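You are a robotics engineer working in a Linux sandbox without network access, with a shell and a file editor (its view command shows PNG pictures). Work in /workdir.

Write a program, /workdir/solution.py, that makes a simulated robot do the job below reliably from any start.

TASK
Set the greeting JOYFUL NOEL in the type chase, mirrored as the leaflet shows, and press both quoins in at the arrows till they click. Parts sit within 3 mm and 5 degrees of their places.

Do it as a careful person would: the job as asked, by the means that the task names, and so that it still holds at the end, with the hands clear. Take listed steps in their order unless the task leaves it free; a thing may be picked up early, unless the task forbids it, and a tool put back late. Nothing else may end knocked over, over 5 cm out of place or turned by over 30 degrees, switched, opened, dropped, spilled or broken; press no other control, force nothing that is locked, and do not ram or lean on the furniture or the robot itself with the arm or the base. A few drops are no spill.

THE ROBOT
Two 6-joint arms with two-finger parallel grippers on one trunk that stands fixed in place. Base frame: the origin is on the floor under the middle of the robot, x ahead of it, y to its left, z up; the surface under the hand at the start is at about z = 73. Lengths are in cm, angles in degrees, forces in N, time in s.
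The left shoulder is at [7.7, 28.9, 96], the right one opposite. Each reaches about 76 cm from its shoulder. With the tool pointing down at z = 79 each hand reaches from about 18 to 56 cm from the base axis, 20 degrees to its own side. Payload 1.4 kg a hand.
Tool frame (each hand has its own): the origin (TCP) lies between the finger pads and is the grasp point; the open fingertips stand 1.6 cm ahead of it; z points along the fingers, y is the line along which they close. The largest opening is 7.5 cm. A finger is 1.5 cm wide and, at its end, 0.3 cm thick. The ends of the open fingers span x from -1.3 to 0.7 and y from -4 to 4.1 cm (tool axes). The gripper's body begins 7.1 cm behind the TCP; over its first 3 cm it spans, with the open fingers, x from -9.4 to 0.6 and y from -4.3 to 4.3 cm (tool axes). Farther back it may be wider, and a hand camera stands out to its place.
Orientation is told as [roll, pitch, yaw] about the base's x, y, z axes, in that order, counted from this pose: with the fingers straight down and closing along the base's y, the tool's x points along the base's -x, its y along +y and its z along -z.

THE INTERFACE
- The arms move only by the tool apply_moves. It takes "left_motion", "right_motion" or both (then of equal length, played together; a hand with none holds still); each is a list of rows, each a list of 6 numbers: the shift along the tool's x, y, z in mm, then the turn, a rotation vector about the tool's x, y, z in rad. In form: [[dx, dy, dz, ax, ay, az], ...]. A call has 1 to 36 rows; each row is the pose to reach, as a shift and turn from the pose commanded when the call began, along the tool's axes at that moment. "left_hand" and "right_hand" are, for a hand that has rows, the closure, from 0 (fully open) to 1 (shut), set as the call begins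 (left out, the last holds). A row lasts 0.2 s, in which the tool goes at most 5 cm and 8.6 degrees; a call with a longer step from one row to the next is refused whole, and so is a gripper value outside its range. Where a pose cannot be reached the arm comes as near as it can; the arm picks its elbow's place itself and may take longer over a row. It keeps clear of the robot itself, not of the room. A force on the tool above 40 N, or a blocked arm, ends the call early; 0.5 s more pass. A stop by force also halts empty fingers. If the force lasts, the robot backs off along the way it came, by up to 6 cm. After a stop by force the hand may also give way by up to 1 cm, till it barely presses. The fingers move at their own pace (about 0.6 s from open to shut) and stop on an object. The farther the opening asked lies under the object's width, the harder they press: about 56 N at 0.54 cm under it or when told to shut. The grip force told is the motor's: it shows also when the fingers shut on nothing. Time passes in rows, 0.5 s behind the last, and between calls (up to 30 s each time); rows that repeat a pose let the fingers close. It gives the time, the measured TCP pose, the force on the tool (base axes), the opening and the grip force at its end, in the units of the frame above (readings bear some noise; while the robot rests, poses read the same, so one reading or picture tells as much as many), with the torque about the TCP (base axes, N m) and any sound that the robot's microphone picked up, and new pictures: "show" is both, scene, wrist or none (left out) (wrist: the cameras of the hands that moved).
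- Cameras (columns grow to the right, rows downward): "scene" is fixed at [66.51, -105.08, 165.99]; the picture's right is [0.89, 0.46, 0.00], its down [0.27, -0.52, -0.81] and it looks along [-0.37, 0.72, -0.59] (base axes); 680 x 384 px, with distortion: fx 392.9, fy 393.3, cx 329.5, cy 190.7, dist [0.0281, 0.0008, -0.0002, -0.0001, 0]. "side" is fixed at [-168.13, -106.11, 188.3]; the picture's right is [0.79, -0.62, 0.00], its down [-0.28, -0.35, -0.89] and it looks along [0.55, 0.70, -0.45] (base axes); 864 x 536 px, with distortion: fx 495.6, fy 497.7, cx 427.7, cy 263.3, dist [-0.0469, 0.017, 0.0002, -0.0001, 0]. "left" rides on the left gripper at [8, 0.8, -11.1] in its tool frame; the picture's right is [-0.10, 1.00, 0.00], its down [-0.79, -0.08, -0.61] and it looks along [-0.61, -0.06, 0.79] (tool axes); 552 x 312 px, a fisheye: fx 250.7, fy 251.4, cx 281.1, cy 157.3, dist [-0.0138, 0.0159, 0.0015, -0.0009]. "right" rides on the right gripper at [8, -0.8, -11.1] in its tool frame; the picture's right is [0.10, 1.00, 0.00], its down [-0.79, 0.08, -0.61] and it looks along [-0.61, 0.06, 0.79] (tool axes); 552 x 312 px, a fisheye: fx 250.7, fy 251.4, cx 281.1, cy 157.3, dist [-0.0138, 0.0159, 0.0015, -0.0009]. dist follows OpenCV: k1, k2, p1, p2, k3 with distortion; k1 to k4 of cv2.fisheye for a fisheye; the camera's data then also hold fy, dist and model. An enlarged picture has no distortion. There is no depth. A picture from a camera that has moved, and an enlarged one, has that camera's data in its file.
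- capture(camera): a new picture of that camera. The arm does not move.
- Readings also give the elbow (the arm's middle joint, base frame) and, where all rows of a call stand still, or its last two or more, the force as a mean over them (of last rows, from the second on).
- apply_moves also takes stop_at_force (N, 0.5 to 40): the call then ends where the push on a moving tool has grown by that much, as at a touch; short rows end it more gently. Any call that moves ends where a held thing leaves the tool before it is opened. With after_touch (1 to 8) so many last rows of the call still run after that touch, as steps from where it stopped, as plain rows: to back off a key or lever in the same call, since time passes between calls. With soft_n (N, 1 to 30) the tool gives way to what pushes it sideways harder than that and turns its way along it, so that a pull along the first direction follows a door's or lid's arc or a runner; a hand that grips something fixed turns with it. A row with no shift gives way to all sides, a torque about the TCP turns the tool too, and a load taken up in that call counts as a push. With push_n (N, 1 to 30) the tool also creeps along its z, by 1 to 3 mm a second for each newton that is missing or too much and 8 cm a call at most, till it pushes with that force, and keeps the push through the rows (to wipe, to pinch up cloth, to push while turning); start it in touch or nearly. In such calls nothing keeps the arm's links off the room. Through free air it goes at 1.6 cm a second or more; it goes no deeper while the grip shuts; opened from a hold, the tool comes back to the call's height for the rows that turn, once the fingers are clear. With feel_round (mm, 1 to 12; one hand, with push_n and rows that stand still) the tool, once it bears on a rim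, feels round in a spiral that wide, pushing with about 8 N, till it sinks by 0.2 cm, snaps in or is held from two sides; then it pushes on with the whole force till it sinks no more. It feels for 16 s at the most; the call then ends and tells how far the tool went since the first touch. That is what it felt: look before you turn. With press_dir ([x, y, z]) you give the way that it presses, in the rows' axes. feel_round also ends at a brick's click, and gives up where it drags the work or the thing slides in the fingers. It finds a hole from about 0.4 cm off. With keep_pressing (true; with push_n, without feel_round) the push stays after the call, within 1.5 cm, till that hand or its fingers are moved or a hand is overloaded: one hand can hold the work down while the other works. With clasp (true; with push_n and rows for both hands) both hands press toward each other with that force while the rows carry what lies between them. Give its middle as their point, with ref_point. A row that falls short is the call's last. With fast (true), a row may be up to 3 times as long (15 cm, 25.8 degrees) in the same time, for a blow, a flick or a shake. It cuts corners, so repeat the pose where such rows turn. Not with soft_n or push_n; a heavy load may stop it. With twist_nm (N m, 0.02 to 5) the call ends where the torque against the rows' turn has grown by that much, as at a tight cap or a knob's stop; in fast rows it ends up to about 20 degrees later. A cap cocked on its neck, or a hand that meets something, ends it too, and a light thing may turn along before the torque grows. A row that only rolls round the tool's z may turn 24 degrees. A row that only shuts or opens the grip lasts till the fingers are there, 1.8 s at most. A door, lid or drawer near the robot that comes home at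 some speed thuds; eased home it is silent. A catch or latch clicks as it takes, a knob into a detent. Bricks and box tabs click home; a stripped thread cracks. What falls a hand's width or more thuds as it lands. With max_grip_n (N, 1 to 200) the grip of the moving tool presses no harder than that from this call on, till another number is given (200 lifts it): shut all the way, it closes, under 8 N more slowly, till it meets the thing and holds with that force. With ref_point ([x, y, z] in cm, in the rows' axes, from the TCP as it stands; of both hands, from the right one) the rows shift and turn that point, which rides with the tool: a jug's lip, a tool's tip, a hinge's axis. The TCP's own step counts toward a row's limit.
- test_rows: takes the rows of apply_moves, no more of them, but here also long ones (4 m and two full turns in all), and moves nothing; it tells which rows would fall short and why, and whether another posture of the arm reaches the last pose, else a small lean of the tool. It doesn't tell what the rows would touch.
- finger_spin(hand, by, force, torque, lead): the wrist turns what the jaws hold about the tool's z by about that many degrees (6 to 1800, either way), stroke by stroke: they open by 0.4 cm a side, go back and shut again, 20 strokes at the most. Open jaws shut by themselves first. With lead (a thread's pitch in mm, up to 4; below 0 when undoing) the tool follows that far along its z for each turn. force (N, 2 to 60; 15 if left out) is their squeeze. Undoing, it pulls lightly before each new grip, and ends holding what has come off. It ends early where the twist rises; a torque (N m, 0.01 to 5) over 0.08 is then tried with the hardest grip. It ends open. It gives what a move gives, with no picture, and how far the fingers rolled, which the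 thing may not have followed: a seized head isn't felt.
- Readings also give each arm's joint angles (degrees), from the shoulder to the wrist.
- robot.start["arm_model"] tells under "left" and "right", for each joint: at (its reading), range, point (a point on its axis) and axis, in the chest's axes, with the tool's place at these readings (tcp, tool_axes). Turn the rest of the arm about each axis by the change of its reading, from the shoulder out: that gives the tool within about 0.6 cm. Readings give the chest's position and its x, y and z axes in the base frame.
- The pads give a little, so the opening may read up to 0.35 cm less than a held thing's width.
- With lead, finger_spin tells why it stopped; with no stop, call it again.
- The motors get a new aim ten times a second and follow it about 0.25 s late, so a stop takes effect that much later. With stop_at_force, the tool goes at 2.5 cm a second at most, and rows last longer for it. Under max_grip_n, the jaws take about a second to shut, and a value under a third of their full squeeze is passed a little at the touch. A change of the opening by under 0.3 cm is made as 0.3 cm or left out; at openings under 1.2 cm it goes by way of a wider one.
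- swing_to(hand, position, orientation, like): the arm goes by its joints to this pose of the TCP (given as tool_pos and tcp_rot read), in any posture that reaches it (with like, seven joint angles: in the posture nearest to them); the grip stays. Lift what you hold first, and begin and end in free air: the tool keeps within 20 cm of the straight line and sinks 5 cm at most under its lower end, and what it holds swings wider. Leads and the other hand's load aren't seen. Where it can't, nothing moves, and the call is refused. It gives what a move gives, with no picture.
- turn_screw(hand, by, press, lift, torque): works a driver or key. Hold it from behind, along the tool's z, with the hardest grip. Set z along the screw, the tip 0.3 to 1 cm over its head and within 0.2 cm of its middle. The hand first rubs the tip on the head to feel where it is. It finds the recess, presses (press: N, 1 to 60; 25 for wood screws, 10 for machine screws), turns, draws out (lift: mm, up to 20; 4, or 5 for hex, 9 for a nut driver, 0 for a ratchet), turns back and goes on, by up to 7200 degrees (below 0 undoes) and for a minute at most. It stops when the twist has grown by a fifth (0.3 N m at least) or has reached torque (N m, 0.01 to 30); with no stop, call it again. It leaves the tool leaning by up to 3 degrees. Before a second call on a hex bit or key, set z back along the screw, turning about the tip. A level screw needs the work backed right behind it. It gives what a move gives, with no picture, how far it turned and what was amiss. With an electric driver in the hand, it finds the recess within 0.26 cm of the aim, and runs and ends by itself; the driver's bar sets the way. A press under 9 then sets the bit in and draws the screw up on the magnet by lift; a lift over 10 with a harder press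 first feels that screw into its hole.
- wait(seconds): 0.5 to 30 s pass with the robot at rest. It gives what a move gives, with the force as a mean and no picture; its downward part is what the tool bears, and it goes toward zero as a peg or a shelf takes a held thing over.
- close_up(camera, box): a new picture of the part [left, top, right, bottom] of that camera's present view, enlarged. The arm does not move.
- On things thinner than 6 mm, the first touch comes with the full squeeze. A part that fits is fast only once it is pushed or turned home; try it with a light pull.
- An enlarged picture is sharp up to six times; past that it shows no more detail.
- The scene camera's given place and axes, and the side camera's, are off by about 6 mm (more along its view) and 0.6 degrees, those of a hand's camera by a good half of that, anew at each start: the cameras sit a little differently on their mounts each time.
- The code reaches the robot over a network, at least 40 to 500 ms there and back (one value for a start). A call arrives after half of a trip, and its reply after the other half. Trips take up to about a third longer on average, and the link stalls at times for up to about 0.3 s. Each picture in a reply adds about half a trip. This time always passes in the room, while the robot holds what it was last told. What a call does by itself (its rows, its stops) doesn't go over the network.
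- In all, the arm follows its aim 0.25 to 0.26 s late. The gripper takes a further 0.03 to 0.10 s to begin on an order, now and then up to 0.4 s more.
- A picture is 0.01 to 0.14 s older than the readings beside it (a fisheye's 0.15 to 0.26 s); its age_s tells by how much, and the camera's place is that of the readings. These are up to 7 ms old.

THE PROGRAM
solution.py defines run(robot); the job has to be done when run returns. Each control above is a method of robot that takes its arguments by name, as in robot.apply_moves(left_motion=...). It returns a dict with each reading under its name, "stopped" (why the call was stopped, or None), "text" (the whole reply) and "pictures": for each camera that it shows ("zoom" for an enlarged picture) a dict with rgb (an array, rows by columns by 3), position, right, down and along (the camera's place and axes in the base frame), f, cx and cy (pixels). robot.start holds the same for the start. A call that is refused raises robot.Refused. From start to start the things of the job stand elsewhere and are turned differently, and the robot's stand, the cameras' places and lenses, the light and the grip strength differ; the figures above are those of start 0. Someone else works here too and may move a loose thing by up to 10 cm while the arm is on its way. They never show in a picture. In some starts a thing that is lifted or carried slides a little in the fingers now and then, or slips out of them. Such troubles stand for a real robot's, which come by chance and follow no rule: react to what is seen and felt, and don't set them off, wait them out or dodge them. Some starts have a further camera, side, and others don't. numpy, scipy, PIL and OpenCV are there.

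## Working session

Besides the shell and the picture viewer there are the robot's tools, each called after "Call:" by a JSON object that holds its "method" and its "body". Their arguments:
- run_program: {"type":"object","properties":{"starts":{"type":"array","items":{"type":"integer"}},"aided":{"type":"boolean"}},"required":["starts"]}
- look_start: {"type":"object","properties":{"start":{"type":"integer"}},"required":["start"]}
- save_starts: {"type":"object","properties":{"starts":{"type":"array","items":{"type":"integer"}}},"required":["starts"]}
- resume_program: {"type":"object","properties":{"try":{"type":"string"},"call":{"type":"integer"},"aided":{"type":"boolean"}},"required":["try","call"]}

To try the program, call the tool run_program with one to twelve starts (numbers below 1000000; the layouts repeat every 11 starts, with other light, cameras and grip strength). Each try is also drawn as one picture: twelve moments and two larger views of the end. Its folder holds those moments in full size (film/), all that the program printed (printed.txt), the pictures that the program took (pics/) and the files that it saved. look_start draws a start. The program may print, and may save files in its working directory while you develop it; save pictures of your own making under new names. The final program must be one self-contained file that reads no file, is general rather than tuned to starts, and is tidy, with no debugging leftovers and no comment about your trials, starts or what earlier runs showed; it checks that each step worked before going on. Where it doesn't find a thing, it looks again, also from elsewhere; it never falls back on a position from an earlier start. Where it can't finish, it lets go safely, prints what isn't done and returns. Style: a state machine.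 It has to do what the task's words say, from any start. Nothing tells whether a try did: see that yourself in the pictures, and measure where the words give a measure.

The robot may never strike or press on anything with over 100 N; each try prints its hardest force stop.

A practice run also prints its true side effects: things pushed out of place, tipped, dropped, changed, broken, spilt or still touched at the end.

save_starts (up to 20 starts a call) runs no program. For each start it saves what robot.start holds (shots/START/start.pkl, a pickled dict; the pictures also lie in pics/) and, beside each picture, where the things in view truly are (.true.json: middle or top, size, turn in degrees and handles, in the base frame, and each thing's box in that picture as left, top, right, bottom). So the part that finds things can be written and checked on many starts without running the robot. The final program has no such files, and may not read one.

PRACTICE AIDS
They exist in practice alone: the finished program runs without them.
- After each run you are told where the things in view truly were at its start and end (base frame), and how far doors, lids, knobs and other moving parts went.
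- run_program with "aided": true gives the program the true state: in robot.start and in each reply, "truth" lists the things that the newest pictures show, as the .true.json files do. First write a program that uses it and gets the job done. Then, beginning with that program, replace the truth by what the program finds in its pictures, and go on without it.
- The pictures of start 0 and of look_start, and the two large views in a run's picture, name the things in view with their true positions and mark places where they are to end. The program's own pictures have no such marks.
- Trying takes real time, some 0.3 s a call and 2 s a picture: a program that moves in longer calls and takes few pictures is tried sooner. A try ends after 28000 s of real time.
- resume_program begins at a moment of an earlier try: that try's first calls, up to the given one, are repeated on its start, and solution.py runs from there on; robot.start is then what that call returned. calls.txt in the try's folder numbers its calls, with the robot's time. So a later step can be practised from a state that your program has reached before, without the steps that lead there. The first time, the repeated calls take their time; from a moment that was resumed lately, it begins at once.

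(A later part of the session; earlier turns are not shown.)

```bash
cd /workdir; wc -l src/*.py; ls runs | tail -20
```

```text
   167 src/a_geom.py
   196 src/b_shapes.py
     3 src/build.py
   536 src/c_vision.py
   215 src/d_arm.py
   193 src/e_bench.py
   303 src/f_plan.py
   462 src/g_job.py
   103 src/hooks.py
  2178 total
034_start90098
035_start50054
036_start50054
037_start121000
037_start132001
037_start143002
037_start154003
037_start165004
037_start176005
037_start187006
037_start198007
037_start209008
037_start220009
037_start231010
038_start242009
038_start253009
038_start264003
038_start275007
038_start286000
038_start297005
```

```bash
cd /workdir; cat src/g_job.py
```

```text
# ------------------------------------------------------------------------------------- the job

FIRST_GUESS = shift(55, 0, 74)
PARKED = np.array([55, 15, 85, 65, 0, 0]) * DEG
SET_DOUBT = (0.05, 1, 0.5, 0.1, 0.1, 0.03)
PRESS_FORCES, PRESS_OPENING = (12, 17, 22, 28, 34), 0.7
MOST_PICKS, MOST_POKES = 24, 5
HOPS = ((0, 0, 0), (-0.22, 0, 0), (0.22, 0, 0), (0, 0.25, 1), (0, -0.25, -1), (-0.45, 0, 0), (0.45, 0, 0))

# Where to look for parts on the left of the bench: x, y, bearing and slant of the line of sight.
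SURVEY = [(-13, 6, 0, 32), (-12, 26, 10, 32), (-8, 33, -80, 32), (6, 28, -20, 32), (10, 14, -30, 32),
          (-12, 18, -70, 32)]
SEARCH = [(x, y, bearing, 48) for bearing in (0, -80, 80, 180) for x in (-17, -4, 9, -28)
          for y in (0, 14, 28, 42)]
ALL_ROUND = [(0, 20), (80, 45), (-80, 45), (180, 45), (0, 45), (40, 30), (-40, 30)]


class Eyes:
    """Moves the arms from view to view, one at a time, and keeps the bench's record."""

    def __init__(self, robot):
        self.bench, self.active = Bench(), None
        self.arms = [Arm(robot, name, FIRST_GUESS) for name in ("left", "right")]

    def travel(self, arm, goal, opening=None, load=None):
        if self.active not in (arm, None):
            self.park(self.active)
        self.active, arm.droop = arm, 0.5 * arm.droop
        width = max(arm.opening, opening or 0)
        arm.move(route(arm, goal, self.bench.obstacles(arm), width, load), opening=opening, pause=2)

    def park(self, arm):
        self.travel(arm, PARKED * (arm.side, 1, 1, 1, 1, 1))
        self.active = None

    def find_fingers(self, arm):
        for swing in (25, 0, 45, -20):
            self.travel(arm, np.array([swing * arm.side, 12, 122, 62, 0, 0]) * DEG, MAX_OPENING)
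            view = View(arm.picture(arm.box_around(TIP, 88)), arm.read_mount, [])
            mount = locate_camera(view, arm.opening)
            if mount is not None:
                arm.mount = mount
                return True
        return False

    def find_chase(self, arm):
        for x, y in ((0, 0), (0, 12), (0, -12), (-12, 0), (-12, 20), (-12, -20), (8, 20), (8, -20)):
            goal = viewpoint(arm, np.array([x, y, 0]), self.bench.obstacles(arm), reach=34)[1]
            if goal is not None:
                self.travel(arm, goal)
                view = arm.look()
                chase = search_chase(view)
                if chase:
                    arm.learn(view, chase)
                    return True
        return False

    def calibrate(self, arm):
        views = []
        for _ in range(9):
            qs, sights = viewpoints(arm, np.zeros(3), self.bench.obstacles(arm))
            qs = qs[(np.linalg.norm(sights, axis=1) > 20) & (unit(sights)[:, Z] < -0.6)]
            known = np.array([sight.q for sight in arm.model.sights] + [q for q, _ in views])
            novelty = np.linalg.norm((qs[:, None] - known) * (1, 1, 1, 1, 1, 0.5), axis=2).min(1)
            self.travel(arm, qs[np.abs(novelty - 0.5 * len(arm.model.sights)).argmin()], MAX_OPENING)
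            view = arm.look()
            self.sight_chase(arm, view)
            views.append((arm.q, view))
            if len(arm.model.sights) >= 6:
                break
        for q, view in views:
            view.eye = arm.model.pose(q) @ arm.mount
            self.bench.update(view)
        return len(arm.model.sights) >= 4

    def sight_chase(self, arm, view, in_hand=()):
        """Lets the arm learn from the chase, where enough of it shows from high enough."""
        if unit(view.eye[:3, 3])[Z] < 0.33:
            return
        bodies = self.bench.bodies() + list(in_hand)
        first, others = fit_chase(view, np.eye(4), bodies), []
        if first.score < 0.75 and first.in_view > 0.25:
            others += [fit_chase(view, shift(0, y, 0), bodies) for y in (-0.7, 0.7)]
        if first.score < 0.7 and first.in_view > 0.4:
            others.append(catch_chase(view, np.eye(4), bodies, 4 * DEG))
        chase = max([first] + others, key=lambda fit: fit.score + 0.08 * (fit is first))
        if chase.score > (0.55 if len(arm.model.sights) < 6 else 0.45) and chase.in_view > 0.25:
            arm.learn(view, chase)

    def look_at(self, target, bearings, slant, reach, half=None):
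        """A view of the target by the arm that has the best one; None if neither has any."""
        choices = [(*viewpoint(arm, target, self.bench.obstacles(arm), bearings, slant, reach), arm)
                   for arm in self.arms]
        _, goal, arm = min(choices, key=lambda choice: choice[0] + 1.5 * (choice[2] is not self.active))
        if goal is None:
            return None
        self.travel(arm, goal, MAX_OPENING)
        view = arm.look(arm.box_around(carry(inv(arm.tcp), target), half) if half else WIDE_BOX)
        self.sight_chase(arm, view)
        return view

    def scan(self, x, y, bearing, slant):
        view = self.look_at(np.array([x, y, 0.0]), [bearing * DEG], slant * DEG, 27)
        if view:
            self.bench.update(view)
        return view


class Job(Eyes):
    """The state machine. Each state is a method that returns the next one."""

    def __init__(self, robot):
        super().__init__(robot)
        self.planner = Planner(self.arms, self.bench)
        self.slot = self.part = self.pick = self.hold = self.drop = self.sought = None
        self.picks = self.pokes = self.presses = self.setbacks = 0
        self.unready, self.undone, self.clicks = list(self.arms), list(FORME), 0
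        self.places = []
        self.tour = [(x, y * side, bearing * side, slant) for side in (-1, 1) for x, y, bearing, slant in SURVEY]
        self.plan_search()

    def run(self):
        state = self.begin
        while state:
            try:
                state = state()
            except Interrupted:
                state = self.recover

    def begin(self):
        for arm in self.arms:
            arm.anchor(1.0)
            self.park(arm)
        return self.get_ready

    def get_ready(self):
        """Finds the chase with each arm and learns the arm's errors; an arm that fails stays parked."""
        while self.unready:
            arm = self.unready[0]
            if not (self.find_fingers(arm) and self.find_chase(arm) and self.calibrate(arm)):
                self.park(arm)
                self.arms.remove(arm)
            self.unready.pop(0)
        return self.survey if self.arms else self.finish

    def survey(self):
        while self.tour:
            self.scan(*self.tour.pop(0))
        return self.search

    def plan_search(self, near=None):
        self.sought = self.slot
        self.places = [(x, y * side, bearing * side, slant) for x, y, bearing, slant in SEARCH
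                       for side in (1, -1) if y or side > 0]
        if near is not None:
            self.places.sort(key=lambda place: np.hypot(*(near[:2] - place[:2])))
            self.places[:0] = [(*near[:2], bearing, slant) for bearing, slant in ALL_ROUND]

    def search(self):
        """Looks from place after place till all the parts are accounted for, later those of the
        kind that is wanted. One that the first looks don't show may lie with its face hidden."""
        wanted, views = self.slot and self.slot.shape, []
        while self.places and any(wanted in (shape, None) for shape in self.bench.missing()):
            x, y, bearing, slant = self.places.pop(0)
            view = self.scan(x, y, bearing, slant)
            views += [view] if view else []
            if view and len(views) > 4 and wanted in self.bench.missing() and wanted.printed:
                self.bench.seek_blank(views[-5:], wanted, np.array([x, y, 0.0]))
        return self.choose

    def choose(self):
        """Chooses a part for the next slot, and the way to take it. One astray in the chase comes first."""
        if not self.undone:
            return self.finish
        slot = self.undone[0]
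        if slot is not self.slot:
            self.slot, self.picks, self.clicks = slot, 0, sum(arm.clicks for arm in self.arms)
        astray = self.bench.astray(slot.shape)
        parts = [astray] if astray else self.bench.loose(slot.shape)
        if not parts and self.sought is not slot:
            self.plan_search()
            return self.search
        if not parts or self.picks >= MOST_PICKS:
            return self.finish
        self.planner.aim(slot)
        self.pick = min(map(self.planner.best_pick, parts), key=lambda pick: pick.cost + pick.part.failures)
        self.part = self.pick.part
        if not self.part.inspected and (self.part.doubtful or self.pick.arm is None):
            return self.inspect
        return self.take if self.pick.arm else self.finish

    def inspect(self):
        """Takes a close look at the chosen part: at its letter, or along the quoin at its taper."""
        part = self.part
        way = part.pose[:3, Y] if part.shape is QUOIN else -part.pose[:3, Z]
        bearing = np.arctan2(way[Y], way[X])
        bearings = [bearing, bearing + np.pi] if part.shape is QUOIN else [bearing] if way[Z] > -0.7 else None
        view = self.look_at(part.pose[:3, 3], bearings, (40 if bearings else 20) * DEG, 21,
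                            120 if part.shape is RULE else 70)
        part.inspected = True
        if view:
            part.certainty = 0.13
            self.bench.update(view, part)
            if not part.legible and faces(view, part.pose):
                self.bench.turn_over(view, part)
        if part in self.bench.parts and part.certainty > 0.13 or not view:
            return self.choose
        return self.lost

    def lost(self):
        self.bench.remove(self.part)
        self.plan_search(self.part.pose[:3, 3])
        self.picks += 1
        return self.search

    def take(self):
        arm, part, shape = self.pick.arm, self.part, self.part.shape
        expected = levelled(shape, part.pose)
        self.picks, self.setbacks = self.picks + 1, 0
        self.travel(arm, arm.model.joints(above(expected @ self.pick.grip)), MAX_OPENING)
        view = arm.look(arm.box_around(carry(inv(arm.tcp), part.pose[:3, 3]), 140 if shape is RULE else 100))
        fit = track(view, part.looks, expected, self.bench.bodies(part) + BARS)
        self.bench.update(view)
        if fit.score < GOOD_FIT or part not in self.bench.parts:
            return self.inspect
        part.pose = fit.pose
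        tcp = levelled(shape, fit.pose, False) @ self.pick.grip
        if not self.planner.still_good(self.pick, tcp):
            return self.choose
        arm.settle(above(tcp, 2.5), 0.35, self.pick.opening)
        arm.settle(tcp)
        arm.grip(0)
        self.hold = self.pick.hold @ shift((inv(tcp) @ arm.tcp)[:3, 3] * (1, 0, 1))
        if not self.holding():
            part.failures += 1
            arm.shunned.append(arm.q)
            self.let_go(self.pick.opening)
            return self.inspect
        self.bench.remove(part)
        arm.slide(shift(0, 0, HOVER) @ arm.tcp, pace=1.5)
        return self.carry

    def holding(self):
        return self.hold is not None and -0.45 < self.active.opening - grip_width(self.part.shape, self.hold) < 0.3

    def let_go(self, opening):
        arm, self.hold = self.active, None
        arm.grip(opening)
        arm.slide(above(arm.tcp), pace=1.5)

    def carry(self):
        """Brings the part over the place where it is to go, and sees how it sits in the fingers."""
        arm, shape = self.active, self.part.shape
        for _ in range(3):
            self.drop = self.planner.best_drop(arm, self.hold, self.part.legible and self.setbacks < 2)
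            if self.drop.pose is None or self.setbacks > 6:
                return self.finish
            load = carry(inv(self.hold), shape_points(shape))
            tcp = shift(0, 0, 3.3 - lowest_point(shape, self.drop.pose)) @ self.drop.pose @ self.hold
            self.travel(arm, arm.model.joints(tcp), load=load)
            if not self.holding():
                return self.recover
            before = self.hold
            if not self.see_hold() and self.drop.into_slot and self.picks < MOST_PICKS / 4:
                self.setbacks += 1
                return self.carry
            if self.drop.into_slot:
                view = arm.look(arm.box_around(load.mean(0), 120))
                self.sight_chase(arm, view, [Body(shape.hull, arm.tcp @ inv(self.hold))])
                anew = self.planner.best_drop(arm, self.hold)
                if anew.into_slot and distance(anew.pose, self.drop.pose)[1] < DEG:
                    self.drop = anew
            length, angle = distance(before, self.hold)
            if length < 0.5 and angle < 6 * DEG:
                break
        return self.insert if self.drop.into_slot else self.put_down

    def see_hold(self):
        """Measures the hold; false where the part doesn't show square between the fingers."""
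        arm, shape, seat = self.active, self.part.shape, inv(self.hold)
        view = arm.look(arm.box_around(seat[:3, 3], 120 if shape is RULE else 64))
        view.eye = arm.mount
        fit = fit_held(view, self.part.looks, seat)
        if fit.score > 2.5:
            self.hold = inv(fit.pose)
        return fit.score > 2.5

    def put_down(self):
        arm, part = self.active, self.part
        tcp = self.drop.pose @ self.hold
        arm.settle(shift(0, 0, 1.0) @ tcp, 0.3)
        arm.slide(shift(0, 0, -0.4) @ tcp, pace=0.6)
        arm.move([arm.q])
        part.pose, part.certainty = levelled(part.shape, arm.tcp @ inv(self.hold), True, 15 * DEG), 0.6
        part.inspected &= part.legible
        self.bench.parts.append(part)
        self.let_go(min(grip_width(part.shape, self.hold) + 1.5, MAX_OPENING))
        return self.choose

    def insert(self):
        """Lowers the part into its channel, trying a little to the side where it doesn't sink."""
        arm, shape, goal = self.active, self.part.shape, self.drop.pose
        sunk = max(CHASE_TOP - 0.55, lowest_point(shape, goal) + 0.3)
        for x, y, yaw in HOPS:
            over, *down = self.planner.way_in(arm, self.hold, shift(x, y, 0) @ goal @ turn(Z, yaw * DEG))
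            arm.settle(over, 0.2)
            arm.slide(*down, pace=0.4)
            if carry(arm.tcp @ inv(self.hold), -UP * shape.half)[Z] < sunk:
                break
            arm.slide(shift(0, 0, 0.8) @ arm.tcp)
        else:
            arm.slide(shift(0, 0, 1.5) @ arm.tcp)
            self.setbacks += 1
            return self.carry
        arm.move([arm.q])
        opening = self.planner.release(arm, self.hold)
        self.enter(goal)
        self.let_go(opening)
        return self.nudge if shape.name in LETTERS else self.check

    def enter(self, pose):
        """Records the part as standing in its slot's channel, level with that pose."""
        self.part.pose = shift(0, pose[Y, 3] - self.slot.pose[Y, 3], 0) @ self.slot.pose
        self.part.slot, self.pokes, self.presses = self.slot, 0, 0
        self.bench.parts.append(self.part)

    def nudge(self):
        """Pushes the newest part along its row against its neighbour, with shut fingertips."""
        part, self.pokes = self.part, self.pokes + 1
        side, set_side = (carry(pose, part.shape.corners)[:, Y].min() for pose in (part.pose, self.slot.pose))
        point = np.array([self.slot.pose[X, 3], side - 0.75, CHASE_TOP + 0.2])
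        _, arm, tcp = self.planner.best_poke(part, point, (0, 2, 0))
        if arm is None:
            return self.finish
        self.travel(arm, arm.model.joints(above(tcp, 2.5)), 0)
        arm.settle(tcp)
        home = shift(0, 0.4 + set_side - side, 0) @ tcp
        pushing = arm.pushing(arm.model.joints(home), (0, 1.0 + 0.5 * self.pokes, 0)) + arm.droop
        arm.send(arm.aims_along(arm.line(home), 0.4) + [pushing] * 2)
        arm.slide(shift(0, -0.6, 0) @ home, shift(0, -0.6, 3) @ home)
        part.pose = self.slot.pose
        return self.check

    def press(self):
        """Presses on the middle of the part's top: a quoin harder and harder till it clicks. The
        fingertips stand a little apart, so that the quoin can't tip over on its narrow foot."""
        part, self.pokes = self.part, self.pokes + 1
        forces = PRESS_FORCES if part.shape is QUOIN else (6,)
        top = carry(part.pose, UP * (part.shape.hull.middle + part.shape.hull.half))
        top[Y] = min(top[Y], self.slot.pose[Y, 3]) + (0, -0.25, 0.2)[self.presses % 3]
        self.presses += 1
        _, arm, tcp = self.planner.best_poke(part, top, (0, 0, -max(forces)), PRESS_OPENING)
        if arm is None:
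            return self.finish
        self.travel(arm, arm.model.joints(above(tcp, 2.5)), PRESS_OPENING)
        arm.settle(above(tcp, 0.6), 0.2)
        arm.slide(above(tcp, -0.4), pace=0.4)
        touch = arm.q
        for force in forces:
            arm.ramp(arm.pushing(touch, (0, 0, -force)) + arm.droop)
            if self.locked():
                break
        arm.ramp(touch + arm.droop)
        arm.slide(above(arm.tcp, 3))
        return self.check

    def measure(self, view, part):
        """The pose of a part in the chase, whose walls fix its x; None if it doesn't show there."""
        bodies = self.bench.bodies(part) + BARS
        fit = track(view, part.shape, part.pose, bodies, SET_DOUBT)
        if fit.score < 0.7:
            tipped = shift(part.pose[:3, 3] - (0, 0.2, 0)) @ turn(X, 25 * DEG) @ frame(part.slot.pose[:3, :3])
            fit = max(fit, track(view, part.shape, tipped, bodies, SET_DOUBT), key=credit)
        ray = fit.pose[:3, 3] - view.eye[:3, 3]
        along = (part.slot.pose[X, 3] - fit.pose[X, 3]) / max(ray[X], 5)
        return shift(along * ray) @ fit.pose if fit.score > 0.3 else None

    def check(self):
        """Measures the newest part against its place, from the near side so that its height shows."""
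        part, slot, shape = self.part, self.slot, self.part.shape
        if self.locked():
            return self.accept
        for bearing in (0, 25, -25):
            view = self.look_at(slot.pose[:3, 3] * (0.8, 0.7, 1), [bearing * DEG], 45 * DEG, 24, 100)
            pose = view and self.measure(view, part)
            if pose is not None:
                break
        else:
            return self.reject
        part.pose, (_, short, proud), lean = pose, (pose - slot.pose)[:3, 3] * (1, -1, 1), lean_of(pose)
        if self.pokes >= MOST_POKES:
            return self.reject
        if shape is QUOIN and (short > 0.35 or 12 * DEG < -np.arcsin(pose[Y, Z]) < 50 * DEG):
            return self.nudge
        if shape is QUOIN:
            return self.press if proud < (0.4 if self.presses else 0.6) and lean < 15 * DEG else self.reject
        if proud > 0.25 or lean > 5 * DEG:
            return self.reject if self.presses else self.press
        if short > 0.15 and shape is not RULE:
            return self.nudge
        return self.accept

    def accept(self):
        self.part.pose = self.undone.pop(0).pose
        return self.choose

    def reject(self):
        """Counts the newest part as loose again, so that it is taken out and set anew."""
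        self.part.slot = None
        return self.inspect

    def locked(self):
        """Whether the newest part is a quoin that has clicked."""
        return self.slot.shape is QUOIN and sum(arm.clicks for arm in self.arms) > self.clicks

    def recover(self):
        """Gets clear after a motion was cut short or a part left the fingers."""
        arm = self.active
        self.picks += not self.holding()
        self.setbacks += 1
        if self.picks + self.setbacks > 1.5 * MOST_PICKS:
            return self.finish
        arm.shunned.append(arm.q)
        arm.move([raised(arm.q, 3)], pace=1.5)
        if self.hold is not None:
            return self.carry if self.holding() else self.dropped
        return self.check if self.part and self.part.slot is self.undone[0] else self.get_ready

    def dropped(self):
        """A part that has left the fingers is looked for under them, first in its channel."""
        pose, self.hold = self.active.tcp @ inv(self.hold), None
        self.bench.remove(self.part)
        self.part.pose, self.part.slot = pose, None
        if np.hypot(*(pose - self.slot.pose)[:2, 3]) < 2 and pose[Z, Z] > 0.9:
            self.enter(pose)
            return self.check
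        return self.lost

    def finish(self):
        arm = self.active
        with contextlib.suppress(Interrupted):
            if self.holding():
                self.lower()
                self.let_go(min(arm.opening + 1, MAX_OPENING))
        with contextlib.suppress(Interrupted):
            if arm:
                self.park(arm)
        undone = ", ".join(f"{slot.shape.name} ({slot.row} row)" for slot in self.undone)
        print("Not done: " + undone if undone else "The forme is set and locked.")

    def lower(self):
        """Brings the held part straight down to whatever lies under it."""
        arm = self.active
        tcps = shift(np.outer(np.arange(0, 30, 0.2), -UP)) @ arm.tcp
        load = carry(inv(self.hold), shape_points(self.part.shape))
        free = clearance(tcps, arm.opening, self.bench.obstacles(arm), load) > 0
        arm.slide(tcps[np.argmin(free & (joint_room(arm.model.joints(tcps)) > 0))])


def run(robot):
    Job(robot).run()
```

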